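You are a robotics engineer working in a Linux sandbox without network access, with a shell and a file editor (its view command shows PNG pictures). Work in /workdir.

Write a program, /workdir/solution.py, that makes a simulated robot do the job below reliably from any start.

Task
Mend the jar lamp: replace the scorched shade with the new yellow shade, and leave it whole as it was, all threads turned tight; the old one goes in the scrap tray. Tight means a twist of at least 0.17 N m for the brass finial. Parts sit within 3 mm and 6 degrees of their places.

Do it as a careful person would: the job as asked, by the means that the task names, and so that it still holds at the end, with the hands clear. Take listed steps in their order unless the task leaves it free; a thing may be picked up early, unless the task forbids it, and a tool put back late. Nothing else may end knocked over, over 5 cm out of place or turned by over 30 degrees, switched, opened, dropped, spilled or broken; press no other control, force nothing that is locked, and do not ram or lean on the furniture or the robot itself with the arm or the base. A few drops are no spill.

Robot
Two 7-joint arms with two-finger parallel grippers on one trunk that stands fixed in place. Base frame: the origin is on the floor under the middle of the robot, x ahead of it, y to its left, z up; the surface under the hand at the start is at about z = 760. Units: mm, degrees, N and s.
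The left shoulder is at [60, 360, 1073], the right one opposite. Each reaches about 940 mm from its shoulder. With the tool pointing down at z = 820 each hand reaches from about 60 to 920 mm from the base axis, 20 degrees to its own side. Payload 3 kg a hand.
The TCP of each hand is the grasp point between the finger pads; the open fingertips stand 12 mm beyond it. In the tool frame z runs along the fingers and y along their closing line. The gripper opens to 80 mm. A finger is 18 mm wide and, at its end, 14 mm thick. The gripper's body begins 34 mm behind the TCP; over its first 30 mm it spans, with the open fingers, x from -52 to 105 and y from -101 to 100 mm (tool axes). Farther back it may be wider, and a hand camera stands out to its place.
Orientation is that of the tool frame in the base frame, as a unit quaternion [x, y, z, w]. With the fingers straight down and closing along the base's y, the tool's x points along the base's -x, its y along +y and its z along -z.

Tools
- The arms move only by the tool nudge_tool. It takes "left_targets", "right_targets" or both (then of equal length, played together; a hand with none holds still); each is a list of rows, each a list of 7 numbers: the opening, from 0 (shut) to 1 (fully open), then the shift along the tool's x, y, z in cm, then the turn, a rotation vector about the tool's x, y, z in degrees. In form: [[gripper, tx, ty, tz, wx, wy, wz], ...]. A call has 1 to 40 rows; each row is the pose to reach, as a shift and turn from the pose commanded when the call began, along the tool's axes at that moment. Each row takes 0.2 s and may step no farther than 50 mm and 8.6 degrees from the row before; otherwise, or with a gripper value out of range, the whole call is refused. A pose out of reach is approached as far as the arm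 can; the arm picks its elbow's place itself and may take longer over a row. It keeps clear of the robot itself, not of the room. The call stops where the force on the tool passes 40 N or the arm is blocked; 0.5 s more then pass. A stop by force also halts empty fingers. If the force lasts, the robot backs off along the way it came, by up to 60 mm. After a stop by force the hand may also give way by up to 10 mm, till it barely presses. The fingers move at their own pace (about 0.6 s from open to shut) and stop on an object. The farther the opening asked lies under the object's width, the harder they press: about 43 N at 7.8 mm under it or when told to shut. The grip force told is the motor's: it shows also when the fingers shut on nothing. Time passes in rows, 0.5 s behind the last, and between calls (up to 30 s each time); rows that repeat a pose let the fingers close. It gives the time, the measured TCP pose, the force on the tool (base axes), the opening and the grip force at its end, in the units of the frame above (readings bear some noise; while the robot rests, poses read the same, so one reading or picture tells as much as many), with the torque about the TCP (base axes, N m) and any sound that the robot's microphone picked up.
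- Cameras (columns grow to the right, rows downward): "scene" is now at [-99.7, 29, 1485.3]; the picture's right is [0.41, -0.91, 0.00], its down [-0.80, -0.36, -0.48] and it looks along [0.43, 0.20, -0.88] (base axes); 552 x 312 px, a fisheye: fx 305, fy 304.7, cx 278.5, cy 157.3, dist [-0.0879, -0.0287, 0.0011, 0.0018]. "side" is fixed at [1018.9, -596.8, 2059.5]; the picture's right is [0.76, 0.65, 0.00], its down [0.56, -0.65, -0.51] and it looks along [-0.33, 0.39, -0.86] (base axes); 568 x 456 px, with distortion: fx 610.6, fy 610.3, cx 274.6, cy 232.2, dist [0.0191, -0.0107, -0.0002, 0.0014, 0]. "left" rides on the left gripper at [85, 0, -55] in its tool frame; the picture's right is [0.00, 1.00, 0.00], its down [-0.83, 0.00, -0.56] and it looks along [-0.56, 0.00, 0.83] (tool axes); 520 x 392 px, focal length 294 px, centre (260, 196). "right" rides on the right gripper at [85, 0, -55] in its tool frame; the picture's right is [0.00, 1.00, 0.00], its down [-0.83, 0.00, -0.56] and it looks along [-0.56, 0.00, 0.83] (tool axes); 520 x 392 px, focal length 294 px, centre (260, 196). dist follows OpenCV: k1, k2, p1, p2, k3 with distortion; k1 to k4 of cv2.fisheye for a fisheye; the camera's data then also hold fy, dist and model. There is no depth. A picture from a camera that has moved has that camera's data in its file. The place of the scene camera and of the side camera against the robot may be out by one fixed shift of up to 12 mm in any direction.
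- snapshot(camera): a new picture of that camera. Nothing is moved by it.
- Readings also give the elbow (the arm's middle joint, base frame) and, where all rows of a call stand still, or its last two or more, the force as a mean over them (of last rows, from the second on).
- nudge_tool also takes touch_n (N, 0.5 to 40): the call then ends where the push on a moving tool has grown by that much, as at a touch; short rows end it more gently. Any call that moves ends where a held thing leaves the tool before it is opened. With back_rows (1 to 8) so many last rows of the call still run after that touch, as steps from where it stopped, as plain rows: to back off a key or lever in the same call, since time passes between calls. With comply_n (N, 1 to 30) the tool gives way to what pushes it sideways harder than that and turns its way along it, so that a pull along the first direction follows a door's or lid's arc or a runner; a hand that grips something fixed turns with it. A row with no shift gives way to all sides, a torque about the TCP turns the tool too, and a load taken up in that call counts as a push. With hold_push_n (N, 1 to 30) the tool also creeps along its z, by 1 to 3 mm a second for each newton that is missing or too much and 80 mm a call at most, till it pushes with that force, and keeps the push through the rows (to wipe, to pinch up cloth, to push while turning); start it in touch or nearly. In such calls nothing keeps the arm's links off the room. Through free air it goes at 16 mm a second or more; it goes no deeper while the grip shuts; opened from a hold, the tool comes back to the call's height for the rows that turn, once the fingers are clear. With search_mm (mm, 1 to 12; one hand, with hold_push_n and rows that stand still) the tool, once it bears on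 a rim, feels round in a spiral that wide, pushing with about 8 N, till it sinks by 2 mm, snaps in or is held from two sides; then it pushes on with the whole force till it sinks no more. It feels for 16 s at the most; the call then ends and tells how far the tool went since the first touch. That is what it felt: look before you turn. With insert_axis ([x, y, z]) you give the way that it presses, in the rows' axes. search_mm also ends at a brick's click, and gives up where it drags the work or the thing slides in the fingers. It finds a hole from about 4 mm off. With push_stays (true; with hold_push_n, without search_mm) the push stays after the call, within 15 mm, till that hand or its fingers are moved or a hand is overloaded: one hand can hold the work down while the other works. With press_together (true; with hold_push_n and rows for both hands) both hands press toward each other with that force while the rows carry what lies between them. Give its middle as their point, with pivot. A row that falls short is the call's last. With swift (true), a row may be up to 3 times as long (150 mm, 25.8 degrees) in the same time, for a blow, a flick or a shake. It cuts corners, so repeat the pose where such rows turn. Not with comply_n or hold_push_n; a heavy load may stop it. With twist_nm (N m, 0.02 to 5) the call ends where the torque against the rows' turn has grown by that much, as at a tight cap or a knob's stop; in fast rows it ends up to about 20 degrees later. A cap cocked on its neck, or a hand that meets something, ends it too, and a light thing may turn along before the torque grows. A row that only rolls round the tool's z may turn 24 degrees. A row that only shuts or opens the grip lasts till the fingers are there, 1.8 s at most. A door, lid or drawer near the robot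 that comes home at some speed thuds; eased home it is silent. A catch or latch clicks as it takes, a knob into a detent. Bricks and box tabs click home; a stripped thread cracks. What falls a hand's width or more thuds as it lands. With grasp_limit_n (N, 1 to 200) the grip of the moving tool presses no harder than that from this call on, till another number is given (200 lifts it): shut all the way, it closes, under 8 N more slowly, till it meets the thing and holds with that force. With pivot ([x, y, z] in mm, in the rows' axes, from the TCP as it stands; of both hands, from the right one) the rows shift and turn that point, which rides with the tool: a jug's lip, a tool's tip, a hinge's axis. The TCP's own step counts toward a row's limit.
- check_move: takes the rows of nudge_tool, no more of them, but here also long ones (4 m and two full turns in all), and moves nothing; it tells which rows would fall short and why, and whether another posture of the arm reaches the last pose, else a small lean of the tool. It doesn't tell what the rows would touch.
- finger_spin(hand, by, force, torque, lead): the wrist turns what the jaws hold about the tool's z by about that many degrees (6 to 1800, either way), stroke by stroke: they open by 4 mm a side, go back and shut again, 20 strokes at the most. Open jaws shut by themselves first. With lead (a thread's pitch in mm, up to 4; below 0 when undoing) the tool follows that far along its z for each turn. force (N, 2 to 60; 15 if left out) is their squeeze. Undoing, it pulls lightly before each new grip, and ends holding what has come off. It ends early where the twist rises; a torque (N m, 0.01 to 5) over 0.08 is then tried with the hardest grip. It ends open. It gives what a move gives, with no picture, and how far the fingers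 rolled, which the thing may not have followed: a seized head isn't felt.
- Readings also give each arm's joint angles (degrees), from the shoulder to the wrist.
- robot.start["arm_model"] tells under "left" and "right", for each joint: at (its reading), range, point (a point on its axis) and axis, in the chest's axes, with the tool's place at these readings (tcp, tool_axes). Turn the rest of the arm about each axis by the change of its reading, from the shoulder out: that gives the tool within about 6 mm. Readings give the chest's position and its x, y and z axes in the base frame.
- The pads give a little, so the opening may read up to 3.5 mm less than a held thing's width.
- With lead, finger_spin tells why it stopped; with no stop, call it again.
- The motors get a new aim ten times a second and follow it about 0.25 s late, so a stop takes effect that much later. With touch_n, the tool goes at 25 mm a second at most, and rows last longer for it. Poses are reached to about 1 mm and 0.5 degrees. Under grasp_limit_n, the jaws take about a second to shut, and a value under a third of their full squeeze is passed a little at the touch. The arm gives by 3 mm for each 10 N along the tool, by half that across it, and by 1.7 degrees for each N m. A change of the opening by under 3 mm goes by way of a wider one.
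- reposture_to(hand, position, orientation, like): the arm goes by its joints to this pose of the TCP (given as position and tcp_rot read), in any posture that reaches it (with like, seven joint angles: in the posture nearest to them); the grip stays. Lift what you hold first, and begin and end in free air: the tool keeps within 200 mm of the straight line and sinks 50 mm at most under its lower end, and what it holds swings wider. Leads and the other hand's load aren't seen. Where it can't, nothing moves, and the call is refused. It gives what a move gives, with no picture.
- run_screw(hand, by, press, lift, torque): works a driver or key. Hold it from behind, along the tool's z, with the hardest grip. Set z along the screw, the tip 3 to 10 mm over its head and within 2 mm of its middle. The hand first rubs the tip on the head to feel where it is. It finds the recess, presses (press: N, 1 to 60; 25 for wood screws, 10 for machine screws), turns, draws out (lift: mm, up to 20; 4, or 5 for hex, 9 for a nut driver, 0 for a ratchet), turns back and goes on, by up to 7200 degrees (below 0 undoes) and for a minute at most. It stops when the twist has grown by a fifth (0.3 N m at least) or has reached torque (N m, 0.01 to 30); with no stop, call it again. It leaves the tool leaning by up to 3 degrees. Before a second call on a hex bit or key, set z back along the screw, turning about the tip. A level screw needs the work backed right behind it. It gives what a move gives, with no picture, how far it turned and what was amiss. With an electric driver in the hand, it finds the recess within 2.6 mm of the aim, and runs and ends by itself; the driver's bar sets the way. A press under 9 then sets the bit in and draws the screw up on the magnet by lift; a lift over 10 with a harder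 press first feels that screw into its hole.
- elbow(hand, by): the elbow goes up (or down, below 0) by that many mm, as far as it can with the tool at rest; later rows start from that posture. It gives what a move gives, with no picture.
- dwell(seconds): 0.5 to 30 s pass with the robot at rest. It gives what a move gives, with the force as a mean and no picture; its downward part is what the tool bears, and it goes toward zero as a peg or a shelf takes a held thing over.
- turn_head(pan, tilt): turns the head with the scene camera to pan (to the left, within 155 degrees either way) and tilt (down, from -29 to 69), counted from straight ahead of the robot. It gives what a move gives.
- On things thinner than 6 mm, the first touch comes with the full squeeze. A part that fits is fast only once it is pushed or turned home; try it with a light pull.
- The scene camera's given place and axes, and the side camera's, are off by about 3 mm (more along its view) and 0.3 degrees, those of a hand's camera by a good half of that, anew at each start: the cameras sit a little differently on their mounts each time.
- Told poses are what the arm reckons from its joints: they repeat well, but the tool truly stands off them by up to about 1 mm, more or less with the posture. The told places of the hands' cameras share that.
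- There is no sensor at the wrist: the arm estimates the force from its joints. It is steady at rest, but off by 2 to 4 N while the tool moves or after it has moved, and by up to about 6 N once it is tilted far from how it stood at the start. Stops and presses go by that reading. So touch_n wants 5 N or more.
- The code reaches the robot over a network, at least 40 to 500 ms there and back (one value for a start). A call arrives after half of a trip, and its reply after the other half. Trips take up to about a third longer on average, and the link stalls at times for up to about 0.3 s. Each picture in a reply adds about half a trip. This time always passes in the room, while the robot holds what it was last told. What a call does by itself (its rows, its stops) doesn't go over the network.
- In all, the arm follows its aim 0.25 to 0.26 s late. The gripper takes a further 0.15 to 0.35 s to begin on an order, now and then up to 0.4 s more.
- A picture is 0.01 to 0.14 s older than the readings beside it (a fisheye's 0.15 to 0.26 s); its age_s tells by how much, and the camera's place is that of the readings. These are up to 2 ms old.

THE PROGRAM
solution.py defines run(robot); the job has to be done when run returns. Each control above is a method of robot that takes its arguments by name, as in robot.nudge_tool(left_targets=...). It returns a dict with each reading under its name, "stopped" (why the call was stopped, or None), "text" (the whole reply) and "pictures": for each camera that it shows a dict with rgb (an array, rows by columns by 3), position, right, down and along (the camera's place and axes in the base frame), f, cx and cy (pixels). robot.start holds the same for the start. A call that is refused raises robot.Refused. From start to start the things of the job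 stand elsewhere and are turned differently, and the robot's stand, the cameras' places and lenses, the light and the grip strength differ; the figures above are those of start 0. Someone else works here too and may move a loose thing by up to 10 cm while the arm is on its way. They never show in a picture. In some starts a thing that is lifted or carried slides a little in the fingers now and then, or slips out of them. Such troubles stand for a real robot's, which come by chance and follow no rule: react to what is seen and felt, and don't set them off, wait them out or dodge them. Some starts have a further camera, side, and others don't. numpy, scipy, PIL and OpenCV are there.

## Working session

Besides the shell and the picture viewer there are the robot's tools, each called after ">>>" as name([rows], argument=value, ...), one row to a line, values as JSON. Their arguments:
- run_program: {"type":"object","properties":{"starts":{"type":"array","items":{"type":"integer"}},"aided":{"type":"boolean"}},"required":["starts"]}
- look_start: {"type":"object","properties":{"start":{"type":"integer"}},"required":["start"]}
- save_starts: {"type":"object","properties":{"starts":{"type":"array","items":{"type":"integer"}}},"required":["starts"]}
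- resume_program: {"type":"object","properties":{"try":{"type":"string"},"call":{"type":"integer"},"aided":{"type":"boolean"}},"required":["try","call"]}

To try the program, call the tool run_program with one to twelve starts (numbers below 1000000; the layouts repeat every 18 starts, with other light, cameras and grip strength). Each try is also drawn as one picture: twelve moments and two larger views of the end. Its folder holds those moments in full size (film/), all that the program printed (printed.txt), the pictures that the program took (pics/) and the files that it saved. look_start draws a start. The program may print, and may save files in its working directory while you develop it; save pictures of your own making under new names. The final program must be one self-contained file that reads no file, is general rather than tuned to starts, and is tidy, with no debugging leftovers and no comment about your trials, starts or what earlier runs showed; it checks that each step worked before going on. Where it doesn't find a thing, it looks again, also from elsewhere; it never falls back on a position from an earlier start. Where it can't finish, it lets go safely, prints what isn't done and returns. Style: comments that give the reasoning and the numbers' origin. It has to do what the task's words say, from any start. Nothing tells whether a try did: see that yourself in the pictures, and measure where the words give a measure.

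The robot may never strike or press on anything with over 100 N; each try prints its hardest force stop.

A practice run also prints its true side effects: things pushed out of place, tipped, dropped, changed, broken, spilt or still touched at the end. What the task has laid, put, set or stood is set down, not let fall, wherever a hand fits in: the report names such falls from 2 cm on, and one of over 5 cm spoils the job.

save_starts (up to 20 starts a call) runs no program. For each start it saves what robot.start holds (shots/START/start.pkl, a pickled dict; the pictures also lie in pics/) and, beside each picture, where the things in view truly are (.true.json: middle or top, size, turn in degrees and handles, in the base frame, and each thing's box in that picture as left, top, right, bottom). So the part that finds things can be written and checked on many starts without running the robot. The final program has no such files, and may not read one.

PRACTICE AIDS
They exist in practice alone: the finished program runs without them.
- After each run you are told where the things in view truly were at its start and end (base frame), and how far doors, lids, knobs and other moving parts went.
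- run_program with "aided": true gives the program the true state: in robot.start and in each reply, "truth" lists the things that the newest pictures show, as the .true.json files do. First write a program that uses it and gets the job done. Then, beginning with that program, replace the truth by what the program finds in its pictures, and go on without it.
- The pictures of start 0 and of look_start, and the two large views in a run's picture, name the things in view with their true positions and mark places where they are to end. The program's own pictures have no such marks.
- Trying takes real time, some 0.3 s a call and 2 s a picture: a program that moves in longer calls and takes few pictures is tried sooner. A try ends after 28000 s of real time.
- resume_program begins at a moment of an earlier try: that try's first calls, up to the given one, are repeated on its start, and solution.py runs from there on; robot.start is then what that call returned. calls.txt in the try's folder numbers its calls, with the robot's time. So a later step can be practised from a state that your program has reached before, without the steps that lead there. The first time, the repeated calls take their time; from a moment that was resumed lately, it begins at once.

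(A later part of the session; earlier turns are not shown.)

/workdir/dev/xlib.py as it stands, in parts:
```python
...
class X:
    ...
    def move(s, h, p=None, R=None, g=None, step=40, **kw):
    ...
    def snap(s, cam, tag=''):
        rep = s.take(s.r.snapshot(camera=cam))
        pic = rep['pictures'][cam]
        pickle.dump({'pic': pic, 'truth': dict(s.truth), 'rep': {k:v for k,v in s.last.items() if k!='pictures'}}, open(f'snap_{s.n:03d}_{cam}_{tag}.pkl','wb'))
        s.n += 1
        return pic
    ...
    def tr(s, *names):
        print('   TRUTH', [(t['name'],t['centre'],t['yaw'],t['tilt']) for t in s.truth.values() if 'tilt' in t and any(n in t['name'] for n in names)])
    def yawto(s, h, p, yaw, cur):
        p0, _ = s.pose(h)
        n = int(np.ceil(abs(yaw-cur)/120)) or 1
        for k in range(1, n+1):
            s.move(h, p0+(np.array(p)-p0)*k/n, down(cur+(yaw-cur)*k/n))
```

View /workdir/v/a.png

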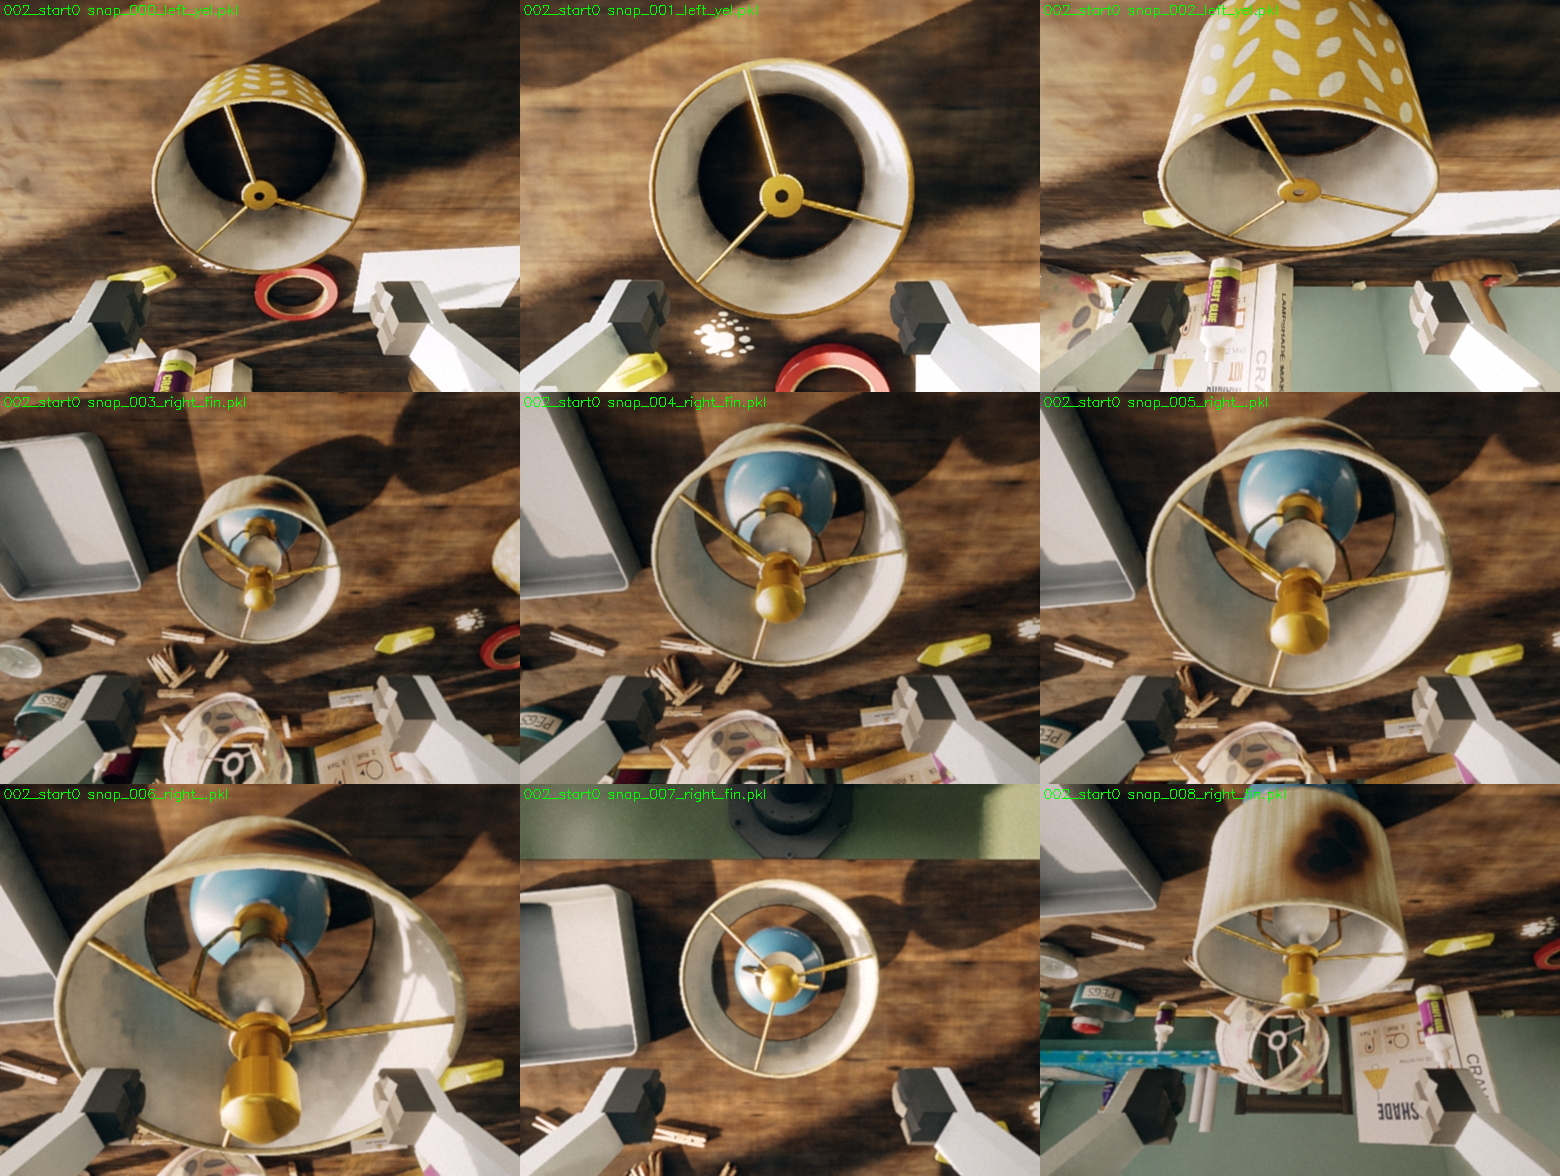

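View /workdir/v/b.png

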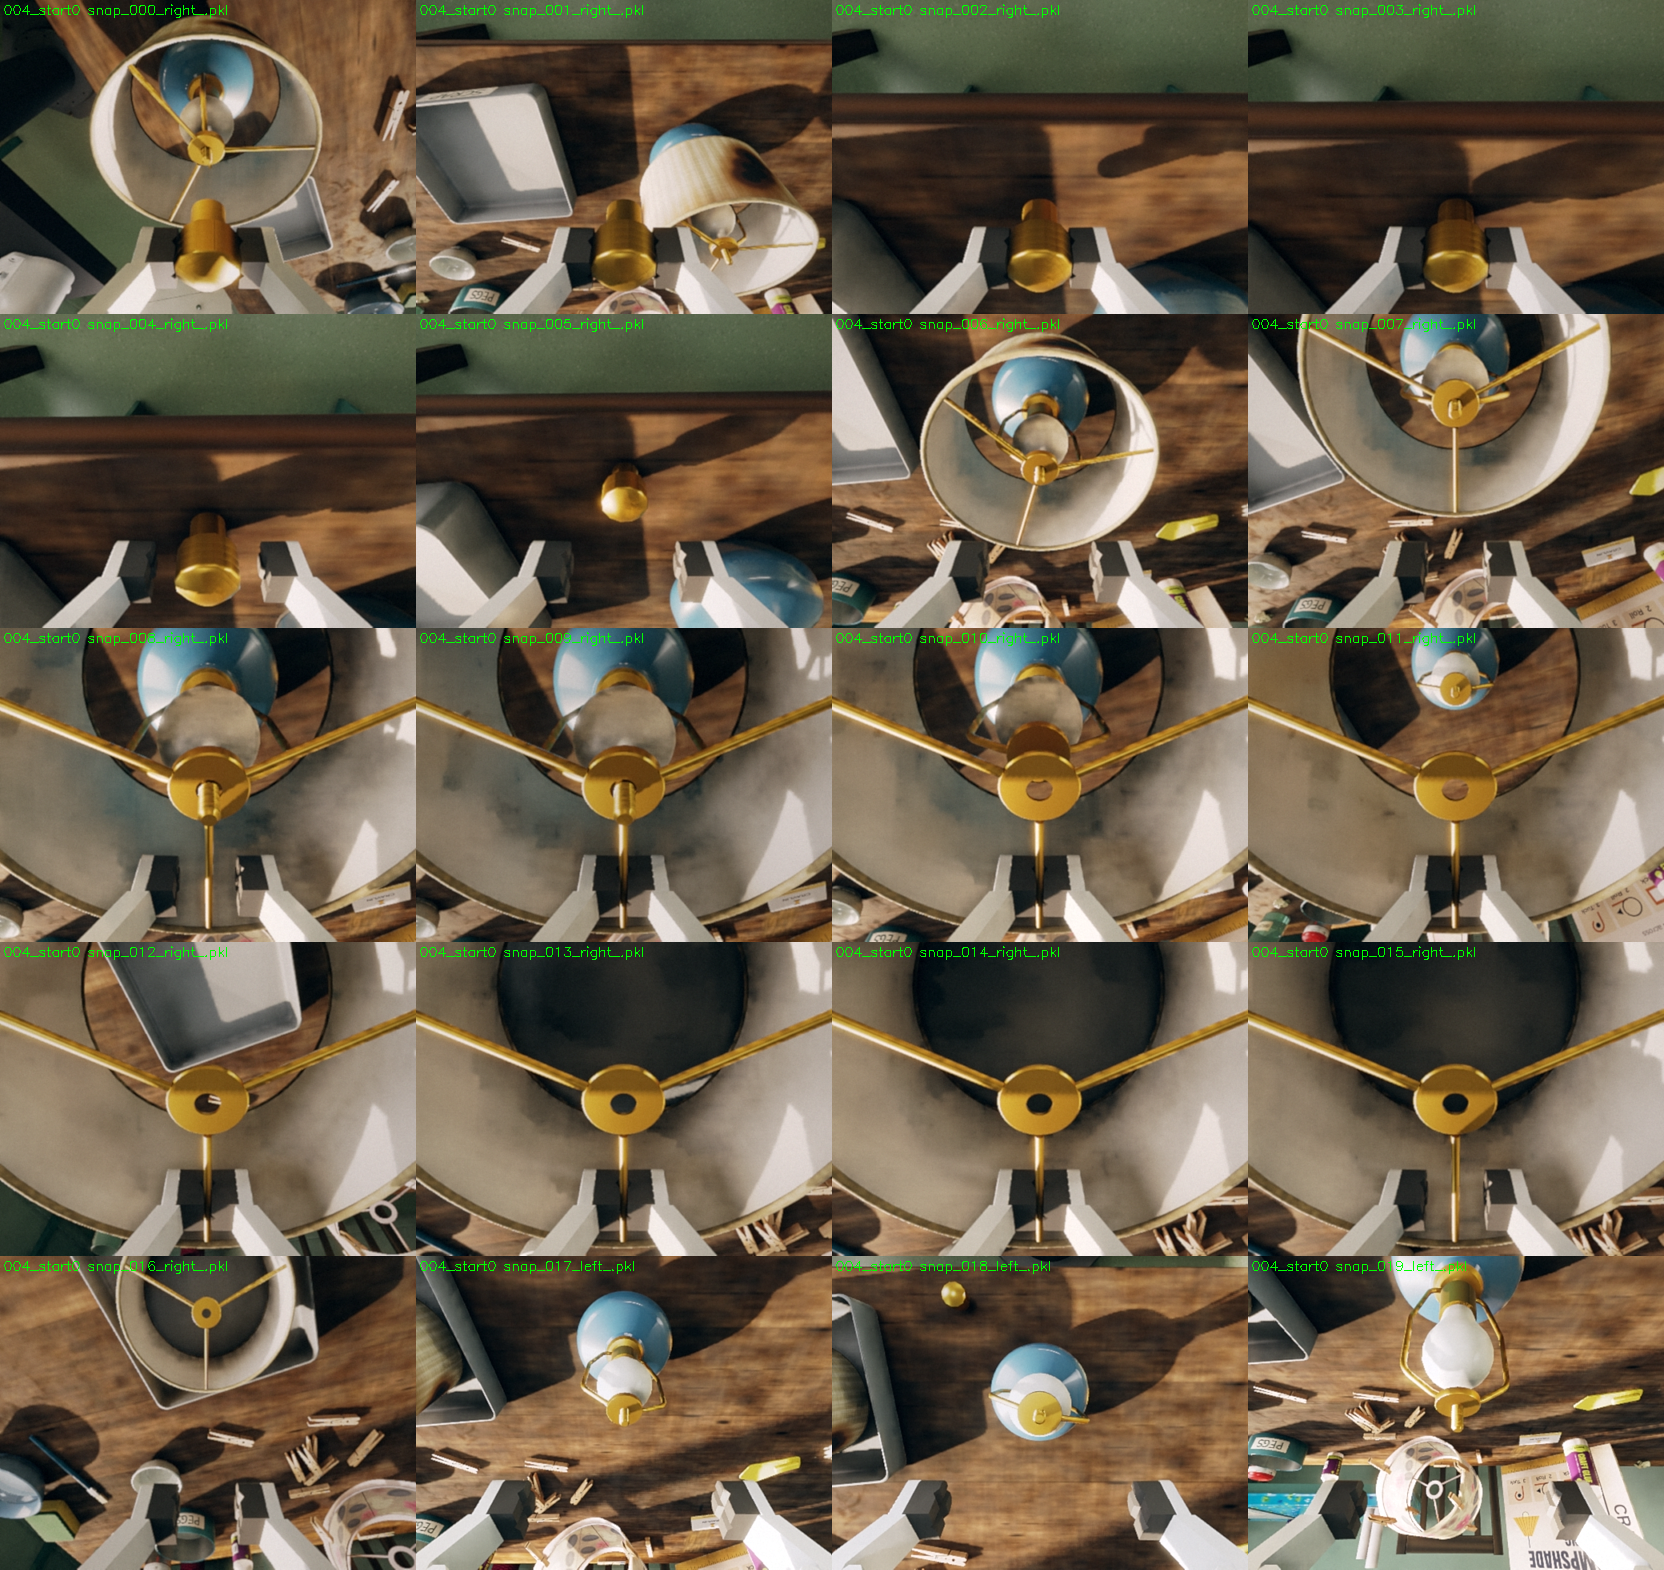

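```bash
cd /workdir && mkdir -p src && cat > dev/e8.py <<'E'
SH={'left':np.array([60,360,1073.]),'right':np.array([60,-360,1073.])}
MID={'left':-45,'right':45}
def reach(z): return 88+np.sqrt(712**2-(z+207-1073)**2)
def az(h,p): return np.degrees(np.arctan2(p[1]-SH[h][1],p[0]-SH[h][0]))
def clamp(h,p):
    p=np.array(p,float); d=p[:2]-SH[h][:2]; r=np.linalg.norm(d)
    p[:2]=SH[h][:2]+d*min(1,reach(p[2])/r); return p
def run(robot):
    x=X(robot); cur={'left':0,'right':0}
    print('cams',list(robot.start['pictures']))
    def go(h,p,yaw):
        x.yawto(h,clamp(h,p),yaw,cur[h]); cur[h]=yaw
    for h,s in (('left',1),('right',-1)): go(h,[450,210*s,1270],0)
    x.snap('left','ov'); x.snap('right','ov')
    robot.turn_head(pan=0,tilt=45); x.snap('scene','ov')
    T=x.truth
    L=np.array(T['blue jar lamp']['centre']); 
    h=min(SH,key=lambda k:np.linalg.norm(L[:2]-SH[k][:2])-(60 if k=='right' else 0))
    o='left' if h=='right' else 'right'
    go(o,[420,400*np.sign(SH[o][1]),1200],0)
    a=az(h,L)+MID[h]
    go(h,[L[0]-20,L[1],1080],a-MID[h]); x.snap(h,'lampmid')
    L=np.array(T['blue jar lamp']['centre']); 
    for k in (-120,0,120):
        go(h,[L[0],L[1],990],a+k); x.snap(h,'lamp')
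    go(h,[L[0],L[1],1100],a)
    if h=='left': go(h,[420,400,1200],0)
    C=np.array(T['scrap tray'].get('centre',T['scrap tray'].get('top')))
    go('right',[C[0]+60,C[1],1060],0); x.snap('right','tray')
    x.move('right',g=0.0); x.move('right',g=0.0); x.snap('right','shut')
    go('right',[420,-400,1200],0)
    Y=np.array(T['yellow shade']['centre']); h='left'; a=az(h,Y)+MID[h]
    go(h,[Y[0],Y[1],1080],a-MID[h]); x.snap(h,'yelmid')
    Y=np.array(T['yellow shade']['centre'])
    for k in (-120,0,120):
        go(h,[Y[0],Y[1],935],a+k); x.snap(h,'yel')
    x.tr('lamp','yellow','tray')
E
cat dev/xlib.py dev/e8.py > solution.py
```

```text
(no output)
```

>>> run_program(starts=[1,2,3,4,8,10,12,14], aided=true)

```text
start 1: the program ran to its end; ended at 49 s after 31 calls; force stops 0; side effects: none; picture: runs/015_start1/film.png
truly, at the start (base frame, mm): blue jar lamp middle [638.0, -61.0, 849.0], turned -84.0 degrees; yellow shade middle [540.0, 153.0, 805.0], turned 142.0 degrees; brass finial middle [638.0, -61.0, 944.0], turned -84.0 degrees; scorched shade middle [638.0, -61.0, 890.0], turned -84.0 degrees; scrap tray top [545.0, -354.0, 764.0], turned -99.0 degrees; scrap tray middle [545.0, -354.0, 780.0], turned -99.0 degrees; tucking tool middle [786.0, 219.0, 765.0], turned -65.0 degrees; clothes peg middle [764.0, -330.0, 765.0], turned 60.0 degrees; peg lever middle [771.0, -330.0, 765.0], turned to -0.0 degrees (shut 0.0, open 15.0)
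truly, at the end (base frame, mm): blue jar lamp middle [638.0, -61.0, 849.0], turned -84.0 degrees; yellow shade middle [540.0, 153.0, 805.0], turned 142.0 degrees; brass finial middle [638.0, -61.0, 944.0], turned -84.0 degrees; scorched shade middle [638.0, -61.0, 890.0], turned -84.0 degrees; scrap tray top [545.0, -354.0, 764.0], turned -99.0 degrees; tucking tool middle [786.0, 219.0, 765.0], turned -65.0 degrees; double-sided tape roll middle [800.0, 420.0, 766.0], turned -90.0 degrees; clothes peg middle [907.0, -39.0, 910.0], turned 16.0 degrees; clothes peg middle [903.0, -28.0, 846.0], turned 19.0 degrees; peg lever middle [912.0, -44.0, 907.0], turned to 7.3 degrees (shut 0.0, open 15.0); peg lever middle [908.0, -34.0, 847.0], turned to 7.3 degrees (shut 0.0, open 15.0); clothes peg middle [769.0, -175.0, 765.0], turned 78.0 degrees; peg lever middle [776.0, -173.0, 765.0], turned to -0.0 degrees (shut 0.0, open 15.0); clothes peg middle [848.0, -121.0, 765.0], turned -31.0 degrees
truly, parts that move: peg lever turns from 0 (shut) to 15 (open) degrees: -0 at the start, -0 to -0 on the way, -0 at the end; peg lever turns from 0 (shut) to 15 (open) degrees: 7.3 at the start, 7.3 to 7.3 on the way, 7.3 at the end; peg lever turns from 0 (shut) to 15 (open) degrees: -0 at the start, -0 to -0 on the way, -0 at the end; peg lever turns from 0 (shut) to 15 (open) degrees: 7.3 at the start, 7.3 to 7.3 on the way, 7.3 at the end; peg lever turns from 0 (shut) to 15 (open) degrees: 7.3 at the start, 7.3 to 7.3 on the way, 7.3 at the end; peg lever turns from 0 (shut) to 15 (open) degrees: -0 at the start, -0 to -0 on the way, -0 at the end; peg lever turns from 0 (shut) to 15 (open) degrees: -0 at the start, -0 to -0 on the way, -0 at the end; peg lever turns from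 0 (shut) to 15 (open) degrees: -0 at the start, -0 to -0 on the way, -0 at the end
3 F [1.5, 1.1, 0.8] T [-0.08, 0.17, -0.06] w 80.0 0.0 stop None t 9.9 [] j [13.6, 15.1, 16.2, 98.0, -4.3, 67.7, 3.5]
move right [638. -61. 990.] err [0.9 0.5 0.7] 0.38 F [1.7, 1.0, 0.1] T [-0.07, 0.27, -0.05] w 80.0 0.1 stop None t 12.9 [] j [21.7, 22.2, 6.4, 100.5, -3.2, 57.3, 77.2]
move right [638. -61. 990.] err [ 0.1 -0.8 -0.1] 0.29 F [0.6, 0.2, 1.5] T [0.01, 0.06, -0.13] w 80.0 0.1 stop None t 17.0 [] j [7.1, 23.6, 22.9, 100.6, -10.6, 57.9, -38.6]
move right [638. -61. 990.] err [-0.5 -0.5  0. ] 0.24 F [2.1, -0.1, 1.2] T [0.04, 0.18, 0.03] w 80.0 0.0 stop None t 20.9 [] j [-8.1, 27.9, 41.0, 100.0, -20.6, 60.1, -152.2]
move right [ 638.  -61. 1100.] err [0.3 0.6 0.3] 0.08 F [1.6, 1.2, 1.1] T [-0.03, 0.16, 0.01] w 80.0 0.0 stop None t 24.8 [] j [5.8, 18.9, 25.4, 90.9, -8.4, 72.1, -39.8]
move right [ 605. -354. 1060.] err [-0.5  0.  -0.2] 0.26 F [2.1, 1.2, -0.1] T [-0.16, 0.32, -0.03] w 80.0 0.0 stop None t 27.6 [] j [-8.8, 0.0, 9.4, 120.3, 0.1, 59.5, 0.5]
move right [ 604.5 -354.  1059.8] err [ 0.1  0.  -0.2] 0.11 F [2.6, 1.2, -0.4] T [-0.18, 0.31, 0.0] w 0.0 27.6 stop None t 29.3 [] j [-8.8, 0.0, 9.5, 120.3, 0.1, 59.5, 0.4]
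move right [ 604.6 -354.  1059.6] err [0. 0. 0.] 0.0 F [2.1, 1.3, -0.4] T [-0.19, 0.25, -0.02] w 0.0 27.5 stop None t 30.3 [] j [-8.8, 0.0, 9.5, 120.3, 0.1, 59.5, 0.4]
move right [ 420. -400. 1200.] err [0.8 0.7 1. ] 0.34 F [1.0, 0.1, -0.6] T [0.07, 0.17, -0.01] w 0.0 27.6 stop None t 32.4 [] j [-12.8, -35.6, 4.9, 133.2, 2.9, 82.5, -8.9]
move left [ 540.  153. 1080.] err [-0.1 -0.7 -0.4] 0.31 F [0.6, 1.4, 0.4] T [-0.09, 0.05, 0.04] w 80.0 0.0 stop None t 35.0 [] j [19.2, -4.5, 4.0, 122.5, 0.5, 62.1, -0.1]
move left [ 540.   152.6 1007.3] err [-0.4  0.3 -0.1] 0.37 F [-0.5, 0.0, 0.1] T [0.01, -0.14, 0.03] w 80.0 0.2 stop None t 38.1 [] j [20.4, 0.1, 3.1, 128.4, -0.4, 51.6, -82.4]
move left [540. 153. 935.] err [ 0.   0.2 -0.2] 0.26 F [1.0, -0.5, 0.9] T [0.1, 0.16, 0.08] w 80.0 0.1 stop None t 41.1 [] j [17.4, 7.0, 6.0, 131.8, -1.1, 41.4, -164.3]
move left [540. 153. 935.] err [-0.2 -0.5  0.1] 0.59 F [0.1, 0.4, -1.1] T [0.03, 0.02, 0.09] w 80.0 0.0 stop None t 45.2 [] j [23.6, 6.7, -0.2, 132.4, 0.0, 40.4, -44.8]
move left [540. 153. 935.] err [0.4 0.5 0.2] 0.35 F [-0.1, 0.1, -0.5] T [0.07, 0.0, -0.01] w 80.0 0.2 stop None t 49.1 [] j [29.7, 7.0, -6.5, 131.8, 1.6, 41.4, 73.7]
   TRUTH [('blue jar lamp', [638.0, -61.0, 849.0], -84.0, 0), ('yellow shade', [540.0, 153.0, 805.0], 142.0, 0), ('scrap tray', [545.0, -354.0, 780.0], -99.0, 0)]

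start 2: the program ran to its end; ended at 61 s after 33 calls; force stops 0; side effects: none; picture: runs/015_start2/film.png
truly, at the start (base frame, mm): blue jar lamp middle [553.0, 173.0, 849.0], turned -56.0 degrees; yellow shade middle [507.0, 404.0, 805.0], turned -95.0 degrees; brass finial middle [553.0, 173.0, 944.0], turned -56.0 degrees; scorched shade middle [553.0, 173.0, 890.0], turned -56.0 degrees; scrap tray top [543.0, -253.0, 764.0], turned -82.0 degrees; scrap tray middle [543.0, -253.0, 780.0], turned -82.0 degrees; clothes peg middle [719.0, -125.0, 765.0], turned 78.0 degrees; peg lever middle [726.0, -123.0, 765.0], turned to -0.0 degrees (shut 0.0, open 15.0); clothes peg middle [857.0, 11.0, 910.0], turned 16.0 degrees; peg lever middle [862.0, 6.0, 907.0], turned to 7.3 degrees (shut 0.0, open 15.0); clothes peg middle [912.0, -141.0, 939.0], turned 26.0 degrees; peg lever middle [913.0, -135.0, 934.0], turned to 7.3 degrees (shut 0.0, open 15.0); clothes peg middle [714.0, -280.0, 765.0], turned 60.0 degrees; clothes peg middle [790.0, -162.0, 774.0], turned 22.0 degrees; peg lever middle [796.0, -166.0, 774.0], turned to -0.0 degrees (shut 0.0, open 15.0); peg lever middle [721.0, -280.0, 765.0], turned to -0.0 degrees (shut 0.0, open 15.0)
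truly, at the end (base frame, mm): blue jar lamp middle [553.0, 173.0, 849.0], turned -56.0 degrees; yellow shade middle [507.0, 404.0, 805.0], turned -95.0 degrees; brass finial middle [553.0, 173.0, 944.0], turned -56.0 degrees; scorched shade middle [553.0, 173.0, 890.0], turned -56.0 degrees; scrap tray top [543.0, -253.0, 764.0], turned -82.0 degrees; double-sided tape roll middle [750.0, 470.0, 766.0], turned -90.0 degrees; tucking tool middle [736.0, 268.0, 765.0], turned -65.0 degrees; lining panel middle [735.0, 650.0, 760.0], turned -86.0 degrees; nozzle cap middle [922.0, 293.0, 934.0], turned -63.0 degrees; glue nozzle middle [922.0, 293.0, 919.0], turned -63.0 degrees; large glue bottle middle [922.0, 293.0, 834.0], turned -63.0 degrees
truly, parts that move: peg lever turns from 0 (shut) to 15 (open) degrees: -0 at the start, -0 to -0 on the way, -0 at the end; peg lever turns from 0 (shut) to 15 (open) degrees: 7.3 at the start, 7.3 to 7.3 on the way, 7.3 at the end; peg lever turns from 0 (shut) to 15 (open) degrees: 7.3 at the start, 7.3 to 7.3 on the way, 7.3 at the end; peg lever turns from 0 (shut) to 15 (open) degrees: -0 at the start, -0 to -0 on the way, -0 at the end; peg lever turns from 0 (shut) to 15 (open) degrees: -0 at the start, -0 to -0 on the way, -0 at the end; peg lever turns from 0 (shut) to 15 (open) degrees: 7.3 at the start, 7.3 to 7.3 on the way, 7.3 at the end; peg lever turns from 0 (shut) to 15 (open) degrees: -0 at the start, -0 to -0 on the way, -0 at the end; peg lever turns from 0 (shut) to 15 (open) degrees: -0 at the start, -0 to -0 on the way, -0 at the end
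 T [-0.18, 0.12, 0.03] w 80.0 0.0 stop None t 17.8 [] j [13.7, 2.3, 7.1, 128.5, -0.3, 49.3, -164.8]
move left [553. 173. 990.] err [0.  0.  0.6] 0.31 F [-0.3, 1.6, 1.3] T [-0.2, -0.06, 0.0] w 80.0 0.1 stop None t 22.2 [] j [15.4, 2.1, 5.4, 128.7, -0.1, 49.1, -44.7]
move left [553. 173. 990.] err [ 0.2 -0.2 -0.4] 0.37 F [-0.1, 0.5, 0.2] T [-0.12, 0.03, 0.02] w 80.0 0.0 stop None t 26.6 [] j [17.0, 2.4, 3.8, 128.4, -0.2, 49.4, 74.8]
move left [ 553.  173. 1100.] err [-0.7  0.1  0. ] 0.26 F [0.2, 1.1, 0.1] T [-0.21, 0.08, 0.01] w 80.0 0.0 stop None t 31.0 [] j [18.0, -5.0, 2.8, 120.1, 0.1, 64.7, -45.1]
move left [ 420.  400. 1200.] err [-0.7  0.1 -0.4] 0.23 F [0.5, 1.8, 0.2] T [-0.3, 0.04, 0.11] w 80.0 0.2 stop None t 33.8 [] j [0.9, -36.1, -5.5, 133.8, -3.2, 82.0, -3.0]
move right [ 603. -253. 1060.] err [-0.1 -0.2 -0.6] 0.11 F [-0.1, 0.7, -1.4] T [-0.22, 0.11, 0.04] w 80.0 0.1 stop None t 36.3 [] j [20.8, 1.7, -9.7, 118.3, 0.3, 60.2, 10.8]
move right [ 602.9 -253.2 1059.4] err [ 0.  -0.2  0.1] 0.11 F [0.2, 0.7, -1.4] T [-0.24, 0.14, -0.06] w 0.0 34.2 stop None t 38.5 [] j [20.8, 1.6, -9.7, 118.3, 0.3, 60.1, 10.8]
move right [ 602.9 -253.4 1059.5] err [0. 0. 0.] 0.0 F [0.1, 0.5, -1.7] T [-0.18, 0.13, -0.07] w 0.0 34.2 stop None t 39.7 [] j [20.8, 1.6, -9.7, 118.3, 0.3, 60.1, 10.8]
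move right [ 420. -400. 1200.] err [ 0.2 -0.1  0.8] 0.0 F [-0.1, 0.8, -0.4] T [-0.13, -0.08, 0.1] w 0.0 34.2 stop None t 42.7 [] j [14.1, -37.3, -15.2, 133.2, -9.2, 83.1, 3.0]
move left [ 507.  404. 1080.] err [-0.5  0.8 -1.1] 0.28 F [0.2, 1.5, 1.1] T [-0.2, 0.12, 0.14] w 80.0 0.1 stop None t 44.5 [] j [0.5, -17.4, -5.9, 136.1, -1.8, 61.3, 1.2]
move left [ 506.8  404.4 1007. ] err [ 0.4 -0.5  0.6] 0.31 F [-0.5, 0.5, 0.3] T [-0.12, 0.06, 0.1] w 80.0 0.2 stop None t 48.1 [] j [9.8, -12.5, -15.2, 142.2, -4.5, 50.1, -78.9]
move left [507. 404. 935.] err [ 0.2 -0.2 -0.3] 0.32 F [0.7, 1.5, 1.3] T [-0.17, 0.14, 0.08] w 80.0 0.1 stop None t 51.2 [] j [16.8, -4.3, -22.6, 146.0, -2.6, 38.2, -163.3]
move left [507. 404. 935.] err [0.3 0.3 0.5] 0.34 F [-0.1, 1.3, 0.7] T [-0.13, 0.1, -0.02] w 80.0 0.0 stop None t 55.9 [] j [9.9, -4.3, -15.7, 146.2, -1.9, 37.7, -43.5]
move left [507. 404. 935.] err [-0.1  0.3  0.4] 0.23 F [0.4, 0.9, 0.3] T [-0.06, 0.05, -0.04] w 80.0 0.1 stop None t 60.2 [] j [3.5, -4.2, -9.3, 146.2, -0.8, 37.8, 75.6]
   TRUTH [('blue jar lamp', [553.0, 173.0, 849.0], -56.0, 0), ('yellow shade', [507.0, 404.0, 805.0], -95.0, 0), ('scrap tray', [543.0, -253.0, 780.0], -82.0, 0)]

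start 3: the program ran to its end; ended at 55 s after 33 calls; force stops 0; side effects: none; picture: runs/015_start3/film.png
truly, at the start (base frame, mm): blue jar lamp middle [505.0, 131.0, 849.0], turned -95.0 degrees; yellow shade middle [607.0, 375.0, 805.0], turned -32.0 degrees; brass finial middle [505.0, 131.0, 944.0], turned -95.0 degrees; scorched shade middle [505.0, 131.0, 890.0], turned -95.0 degrees; scrap tray top [575.0, -190.0, 764.0], turned -113.0 degrees; clothes peg middle [907.0, 11.0, 910.0], turned 16.0 degrees; peg lever middle [912.0, 6.0, 907.0], turned to 7.3 degrees (shut 0.0, open 15.0); clothes peg middle [963.0, -141.0, 939.0], turned 26.0 degrees; peg lever middle [964.0, -135.0, 934.0], turned to 7.3 degrees (shut 0.0, open 15.0); clothes peg middle [769.0, -125.0, 765.0], turned 78.0 degrees; peg lever middle [776.0, -123.0, 765.0], turned to -0.0 degrees (shut 0.0, open 15.0); scrap tray middle [575.0, -190.0, 780.0], turned -113.0 degrees; peg lever middle [908.0, 16.0, 847.0], turned to 7.3 degrees (shut 0.0, open 15.0); clothes peg middle [903.0, 22.0, 846.0], turned 19.0 degrees; front fabric margin middle [952.0, -69.0, 860.0], its own corners [[934.0, 5.0, 797.0], [936.0, 1.0, 794.0], [919.0, -5.0, 793.0], [917.0, -1.0, 796.0]], 37% lying open; clothes peg middle [840.0, -161.0, 774.0], turned 22.0 degrees
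truly, at the end (base frame, mm): blue jar lamp middle [505.0, 131.0, 849.0], turned -95.0 degrees; yellow shade middle [607.0, 375.0, 805.0], turned -32.0 degrees; brass finial middle [505.0, 131.0, 944.0], turned -95.0 degrees; scorched shade middle [505.0, 131.0, 890.0], turned -95.0 degrees; scrap tray top [575.0, -190.0, 764.0], turned -113.0 degrees; tucking tool middle [786.0, 269.0, 765.0], turned -65.0 degrees; double-sided tape roll middle [800.0, 470.0, 766.0], turned -90.0 degrees; lining panel middle [785.0, 650.0, 760.0], turned -86.0 degrees; large glue bottle middle [972.0, 293.0, 834.0], turned -63.0 degrees; business card middle [955.0, 204.0, 760.0], turned -77.0 degrees
truly, parts that move: peg lever turns from 0 (shut) to 15 (open) degrees: 7.3 at the start, 7.3 to 7.3 on the way, 7.3 at the end; peg lever turns from 0 (shut) to 15 (open) degrees: 7.3 at the start, 7.3 to 7.3 on the way, 7.3 at the end; peg lever turns from 0 (shut) to 15 (open) degrees: -0 at the start, -0 to -0 on the way, -0 at the end; peg lever turns from 0 (shut) to 15 (open) degrees: 7.3 at the start, 7.3 to 7.3 on the way, 7.3 at the end; peg lever turns from 0 (shut) to 15 (open) degrees: -0 at the start, -0 to -0 on the way, -0 at the end; peg lever turns from 0 (shut) to 15 (open) degrees: -0 at the start, -0 to -0 on the way, -0 at the end; peg lever turns from 0 (shut) to 15 (open) degrees: -0 at the start, -0 to -0 on the way, -0 at the end
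] T [0.05, -0.17, 0.2] w 79.9 0.2 stop None t 16.0 [] j [20.0, -1.9, 7.2, 133.7, 0.3, 48.3, -165.4]
move left [505. 131. 990.] err [0.3 0.5 1. ] 0.52 F [-1.5, 0.1, 0.3] T [-0.17, -0.23, 0.2] w 79.9 0.1 stop None t 20.1 [] j [17.5, -2.3, 9.6, 134.0, 0.6, 47.9, -45.2]
move left [505. 131. 990.] err [-0.2 -0.3 -0.9] 0.26 F [0.3, 0.2, 1.2] T [-0.09, -0.06, 0.22] w 79.9 0.0 stop None t 24.0 [] j [15.0, -2.1, 12.3, 134.0, 0.4, 47.9, 74.7]
move left [ 505.  131. 1100.] err [-0.4  0.   0.4] 0.26 F [-0.5, 1.5, 0.8] T [-0.5, -0.07, 0.13] w 79.9 0.1 stop None t 27.9 [] j [20.4, -9.5, 6.4, 124.9, 1.4, 64.4, -45.9]
move left [ 420.  400. 1200.] err [1.  0.3 1.3] 0.32 F [-0.6, 0.1, 0.5] T [-0.09, -0.07, -0.02] w 79.9 0.2 stop None t 30.8 [] j [-2.1, -35.5, -3.2, 133.1, -1.9, 82.5, -4.3]
move right [ 635. -190. 1060.] err [-0.2  0.6 -0.2] 0.0 F [0.7, 1.5, -1.0] T [-0.09, 0.19, 0.13] w 79.9 0.0 stop None t 33.5 [] j [19.8, 9.4, -3.4, 108.2, 0.6, 62.4, 16.1]
move right [ 634.8 -189.4 1059.8] err [ 0.  -0.4  0. ] 0.0 F [0.8, 1.9, -1.2] T [-0.18, 0.22, 0.1] w 0.0 30.4 stop None t 35.4 [] j [19.7, 9.3, -3.4, 108.3, 0.6, 62.4, 16.1]
move right [ 634.8 -189.8 1059.8] err [0. 0. 0.] 0.0 F [0.8, 2.0, -1.4] T [-0.2, 0.22, 0.11] w 0.0 30.2 stop None t 36.4 [] j [19.7, 9.3, -3.4, 108.3, 0.6, 62.4, 16.1]
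move right [ 420. -400. 1200.] err [-0.1  0.6  0. ] 0.16 F [-0.1, 2.6, -0.4] T [-0.17, 0.24, 0.07] w 0.0 30.5 stop None t 39.1 [] j [11.0, -36.9, -12.9, 133.5, -7.7, 82.6, 1.6]
move left [ 607.  375. 1080.] err [-0.1  0.3  0.5] 0.42 F [-0.5, 1.1, 0.0] T [-0.24, 0.09, 0.02] w 79.9 0.0 stop None t 41.1 [] j [-0.3, -0.5, -1.3, 117.8, 0.0, 62.7, -0.4]
move left [ 607.   375.2 1007.8] err [0.2 0.4 0.2] 0.31 F [-0.1, 0.6, 1.0] T [-0.04, 0.02, 0.18] w 79.9 0.1 stop None t 44.2 [] j [-1.4, 4.0, -0.3, 123.4, 0.1, 52.6, -82.4]
move left [607. 375. 935.] err [ 0.3  0.2 -0.6] 0.39 F [-0.8, 0.5, 2.4] T [0.0, -0.06, 0.18] w 79.9 0.0 stop None t 47.1 [] j [-6.3, 10.6, 4.8, 126.9, -1.7, 42.4, -163.8]
move left [607. 375. 935.] err [ 0.2  0.2 -0.1] 0.26 F [-0.8, 0.4, 2.0] T [-0.08, -0.08, 0.02] w 79.9 0.1 stop None t 51.2 [] j [3.6, 10.6, -5.2, 126.8, 1.6, 42.8, -46.1]
move left [607. 375. 935.] err [-0.1 -0.1  0.2] 0.25 F [-0.7, 1.0, 1.3] T [-0.13, -0.06, -0.01] w 79.9 0.1 stop None t 55.3 [] j [14.0, 10.7, -15.7, 127.1, 4.1, 42.4, 72.3]
   TRUTH [('blue jar lamp', [505.0, 131.0, 849.0], -95.0, 0), ('yellow shade', [607.0, 375.0, 805.0], -32.0, 0), ('scrap tray', [575.0, -190.0, 780.0], -113.0, 0)]

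start 4: the program ran to its end; ended at 56 s after 33 calls; force stops 0; side effects: none; picture: runs/015_start4/film.png
truly, at the start (base frame, mm): blue jar lamp middle [637.0, 214.0, 849.0], turned -110.0 degrees; yellow shade middle [673.0, 424.0, 805.0], turned -96.0 degrees; brass finial middle [637.0, 214.0, 944.0], turned -110.0 degrees; scorched shade middle [637.0, 214.0, 890.0], turned -110.0 degrees; scrap tray top [691.0, -210.0, 764.0], turned -75.0 degrees; scrap tray middle [691.0, -210.0, 780.0], turned -75.0 degrees; clothes peg middle [869.0, -75.0, 765.0], turned 78.0 degrees; peg lever middle [876.0, -73.0, 765.0], turned to -0.0 degrees (shut 0.0, open 15.0)
truly, at the end (base frame, mm): blue jar lamp middle [637.0, 214.0, 849.0], turned -110.0 degrees; yellow shade middle [673.0, 424.0, 805.0], turned -96.0 degrees; brass finial middle [637.0, 214.0, 944.0], turned -110.0 degrees; scorched shade middle [637.0, 214.0, 890.0], turned -110.0 degrees; scrap tray top [691.0, -210.0, 764.0], turned -75.0 degrees; tucking tool middle [886.0, 318.0, 765.0], turned -65.0 degrees; double-sided tape roll middle [900.0, 520.0, 766.0], turned -90.0 degrees; lining panel middle [885.0, 700.0, 760.0], turned -86.0 degrees; nozzle cap middle [1072.0, 343.0, 934.0], turned -63.0 degrees; glue nozzle middle [1072.0, 343.0, 919.0], turned -63.0 degrees; large glue bottle middle [1072.0, 343.0, 834.0], turned -63.0 degrees
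truly, parts that move: peg lever turns from 0 (shut) to 15 (open) degrees: -0 at the start, -0 to 7.3 on the way, 7.3 at the end; peg lever turns from 0 (shut) to 15 (open) degrees: 7.3 at the start, 7.3 to 7.3 on the way, 7.3 at the end; peg lever turns from 0 (shut) to 15 (open) degrees: 7.3 at the start, 7.3 to 7.3 on the way, 7.3 at the end; peg lever turns from 0 (shut) to 15 (open) degrees: -0 at the start, -0 to -0 on the way, -0 at the end; peg lever turns from 0 (shut) to 15 (open) degrees: -0 at the start, -0 to -0 on the way, -0 at the end; peg lever turns from 0 (shut) to 15 (open) degrees: -0 at the start, -0 to -0 on the way, -0 at the end; peg lever turns from 0 (shut) to 15 (open) degrees: 7.3 at the start, 7.3 to 7.3 on the way, 7.3 at the end; peg lever turns from 0 (shut) to 15 (open) degrees: -0 at the start, -0 to -0 on the way, -0 at the end
.16, 0.1] w 80.0 0.1 stop None t 16.3 [] j [-4.1, 13.7, 19.3, 114.0, -5.5, 53.5, -161.3]
move left [637. 214. 990.] err [-0.5 -1.  -0.7] 0.28 F [1.0, 1.7, -0.2] T [-0.09, 0.14, -0.03] w 80.0 0.1 stop None t 20.2 [] j [6.8, 13.0, 7.8, 114.4, -2.2, 52.5, -43.3]
move left [637. 214. 990.] err [0.2 0.6 0.1] 0.36 F [2.2, -0.5, -0.3] T [0.07, 0.18, -0.06] w 80.0 0.1 stop None t 24.1 [] j [17.3, 13.0, -3.3, 114.0, 0.5, 53.1, 74.7]
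move left [ 637.  214. 1100.] err [ 1.1 -0.3  0.9] 0.29 F [0.5, 0.5, -0.8] T [0.09, 0.04, -0.12] w 80.0 0.1 stop None t 28.1 [] j [9.1, 7.1, 5.3, 105.2, -0.5, 67.6, -44.8]
move left [ 420.  400. 1200.] err [-0.7 -0.4 -0.1] 0.26 F [1.2, 0.4, -0.3] T [0.05, 0.0, 0.0] w 80.0 0.1 stop None t 30.4 [] j [-4.4, -35.7, -1.4, 133.5, -0.9, 82.4, -5.4]
move right [ 751. -210. 1060.] err [-0.1  0.9  1.4] 0.36 F [-0.1, -0.4, -0.3] T [0.14, 0.01, -0.03] w 80.0 0.0 stop None t 33.4 [] j [15.9, 29.7, -4.7, 78.2, 2.3, 72.1, 10.8]
move right [ 750.9 -209.1 1061.4] err [0.  0.1 0.2] 0.11 F [-0.4, -0.7, -0.2] T [0.18, -0.1, -0.09] w 0.0 32.0 stop None t 35.3 [] j [15.9, 29.7, -4.6, 78.2, 2.4, 72.0, 10.8]
move right [ 750.9 -209.  1061.6] err [0. 0. 0.] 0.0 F [-0.6, -0.7, -0.3] T [0.18, -0.12, -0.1] w 0.0 32.4 stop None t 36.3 [] j [15.9, 29.7, -4.6, 78.2, 2.4, 72.0, 10.8]
move right [ 420. -400. 1200.] err [-0.6  0.9  0.2] 0.26 F [0.6, 0.2, -0.6] T [0.06, 0.02, 0.08] w 0.0 33.0 stop None t 39.6 [] j [10.3, -36.9, -12.3, 133.6, -7.4, 82.6, 1.5]
move left [ 673.  424. 1080.] err [ 0.6  0.6 -0.1] 0.26 F [0.5, -0.4, -0.4] T [0.16, -0.01, 0.0] w 80.0 0.0 stop None t 42.1 [] j [-4.5, 11.6, -1.5, 102.1, 0.1, 66.3, -0.2]
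move left [ 673.3  424.3 1007.4] err [-0.5 -0.4  0.8] 0.43 F [1.0, -0.5, 0.0] T [0.16, 0.16, -0.04] w 80.0 0.0 stop None t 45.3 [] j [-11.3, 15.1, 5.6, 108.3, -1.4, 56.6, -81.8]
move left [673. 424. 935.] err [ 0.1  0.6 -0.7] 0.37 F [1.7, -0.1, -0.5] T [0.16, 0.17, -0.02] w 80.0 0.1 stop None t 48.2 [] j [-20.2, 21.5, 15.2, 111.5, -7.8, 48.0, -159.7]
move left [673. 424. 935.] err [ 0.1 -0.2  0.1] 0.35 F [1.2, 0.9, -0.1] T [0.06, 0.13, -0.01] w 80.0 0.1 stop None t 52.2 [] j [-4.8, 20.7, -1.3, 111.6, 1.1, 47.6, -45.6]
move left [673. 424. 935.] err [-0.1  0.  -0.4] 0.17 F [1.0, 0.5, -0.4] T [-0.06, 0.04, 0.01] w 80.0 0.0 stop None t 56.1 [] j [11.3, 21.7, -18.3, 111.5, 8.7, 48.1, 69.2]
   TRUTH [('blue jar lamp', [637.0, 214.0, 849.0], -110.0, 0), ('yellow shade', [673.0, 424.0, 805.0], -96.0, 0), ('scrap tray', [691.0, -210.0, 780.0], -75.0, 0)]

start 8: the program ran to its end; ended at 57 s after 31 calls; force stops 0; side effects: none; picture: runs/015_start8/film.png
truly, at the start (base frame, mm): blue jar lamp middle [696.0, -86.0, 849.0], turned -67.0 degrees; yellow shade middle [629.0, 116.0, 805.0], turned 24.0 degrees; brass finial middle [696.0, -86.0, 944.0], turned -67.0 degrees; scorched shade middle [696.0, -86.0, 890.0], turned -67.0 degrees; scrap tray top [669.0, -391.0, 764.0], turned -70.0 degrees; scrap tray middle [669.0, -391.0, 780.0], turned -70.0 degrees
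truly, at the end (base frame, mm): blue jar lamp middle [696.0, -86.0, 849.0], turned -67.0 degrees; yellow shade middle [629.0, 116.0, 805.0], turned 24.0 degrees; brass finial middle [696.0, -86.0, 944.0], turned -67.0 degrees; scorched shade middle [696.0, -86.0, 890.0], turned -67.0 degrees; scrap tray top [669.0, -391.0, 764.0], turned -70.0 degrees; tucking tool middle [886.0, 219.0, 765.0], turned -65.0 degrees; clothes peg middle [1007.0, -39.0, 910.0], turned 16.0 degrees; clothes peg middle [869.0, -175.0, 765.0], turned 78.0 degrees; clothes peg middle [1003.0, -28.0, 846.0], turned 19.0 degrees; peg lever middle [1012.0, -44.0, 907.0], turned to 7.3 degrees (shut 0.0, open 15.0); peg lever middle [876.0, -173.0, 765.0], turned to -0.0 degrees (shut 0.0, open 15.0); peg lever middle [1008.0, -34.0, 847.0], turned to 7.3 degrees (shut 0.0, open 15.0); clothes peg middle [948.0, -121.0, 765.0], turned -31.0 degrees; peg lever middle [948.0, -128.0, 765.0], turned to -0.0 degrees (shut 0.0, open 15.0); double-sided tape roll middle [900.0, 420.0, 766.0], turned -90.0 degrees
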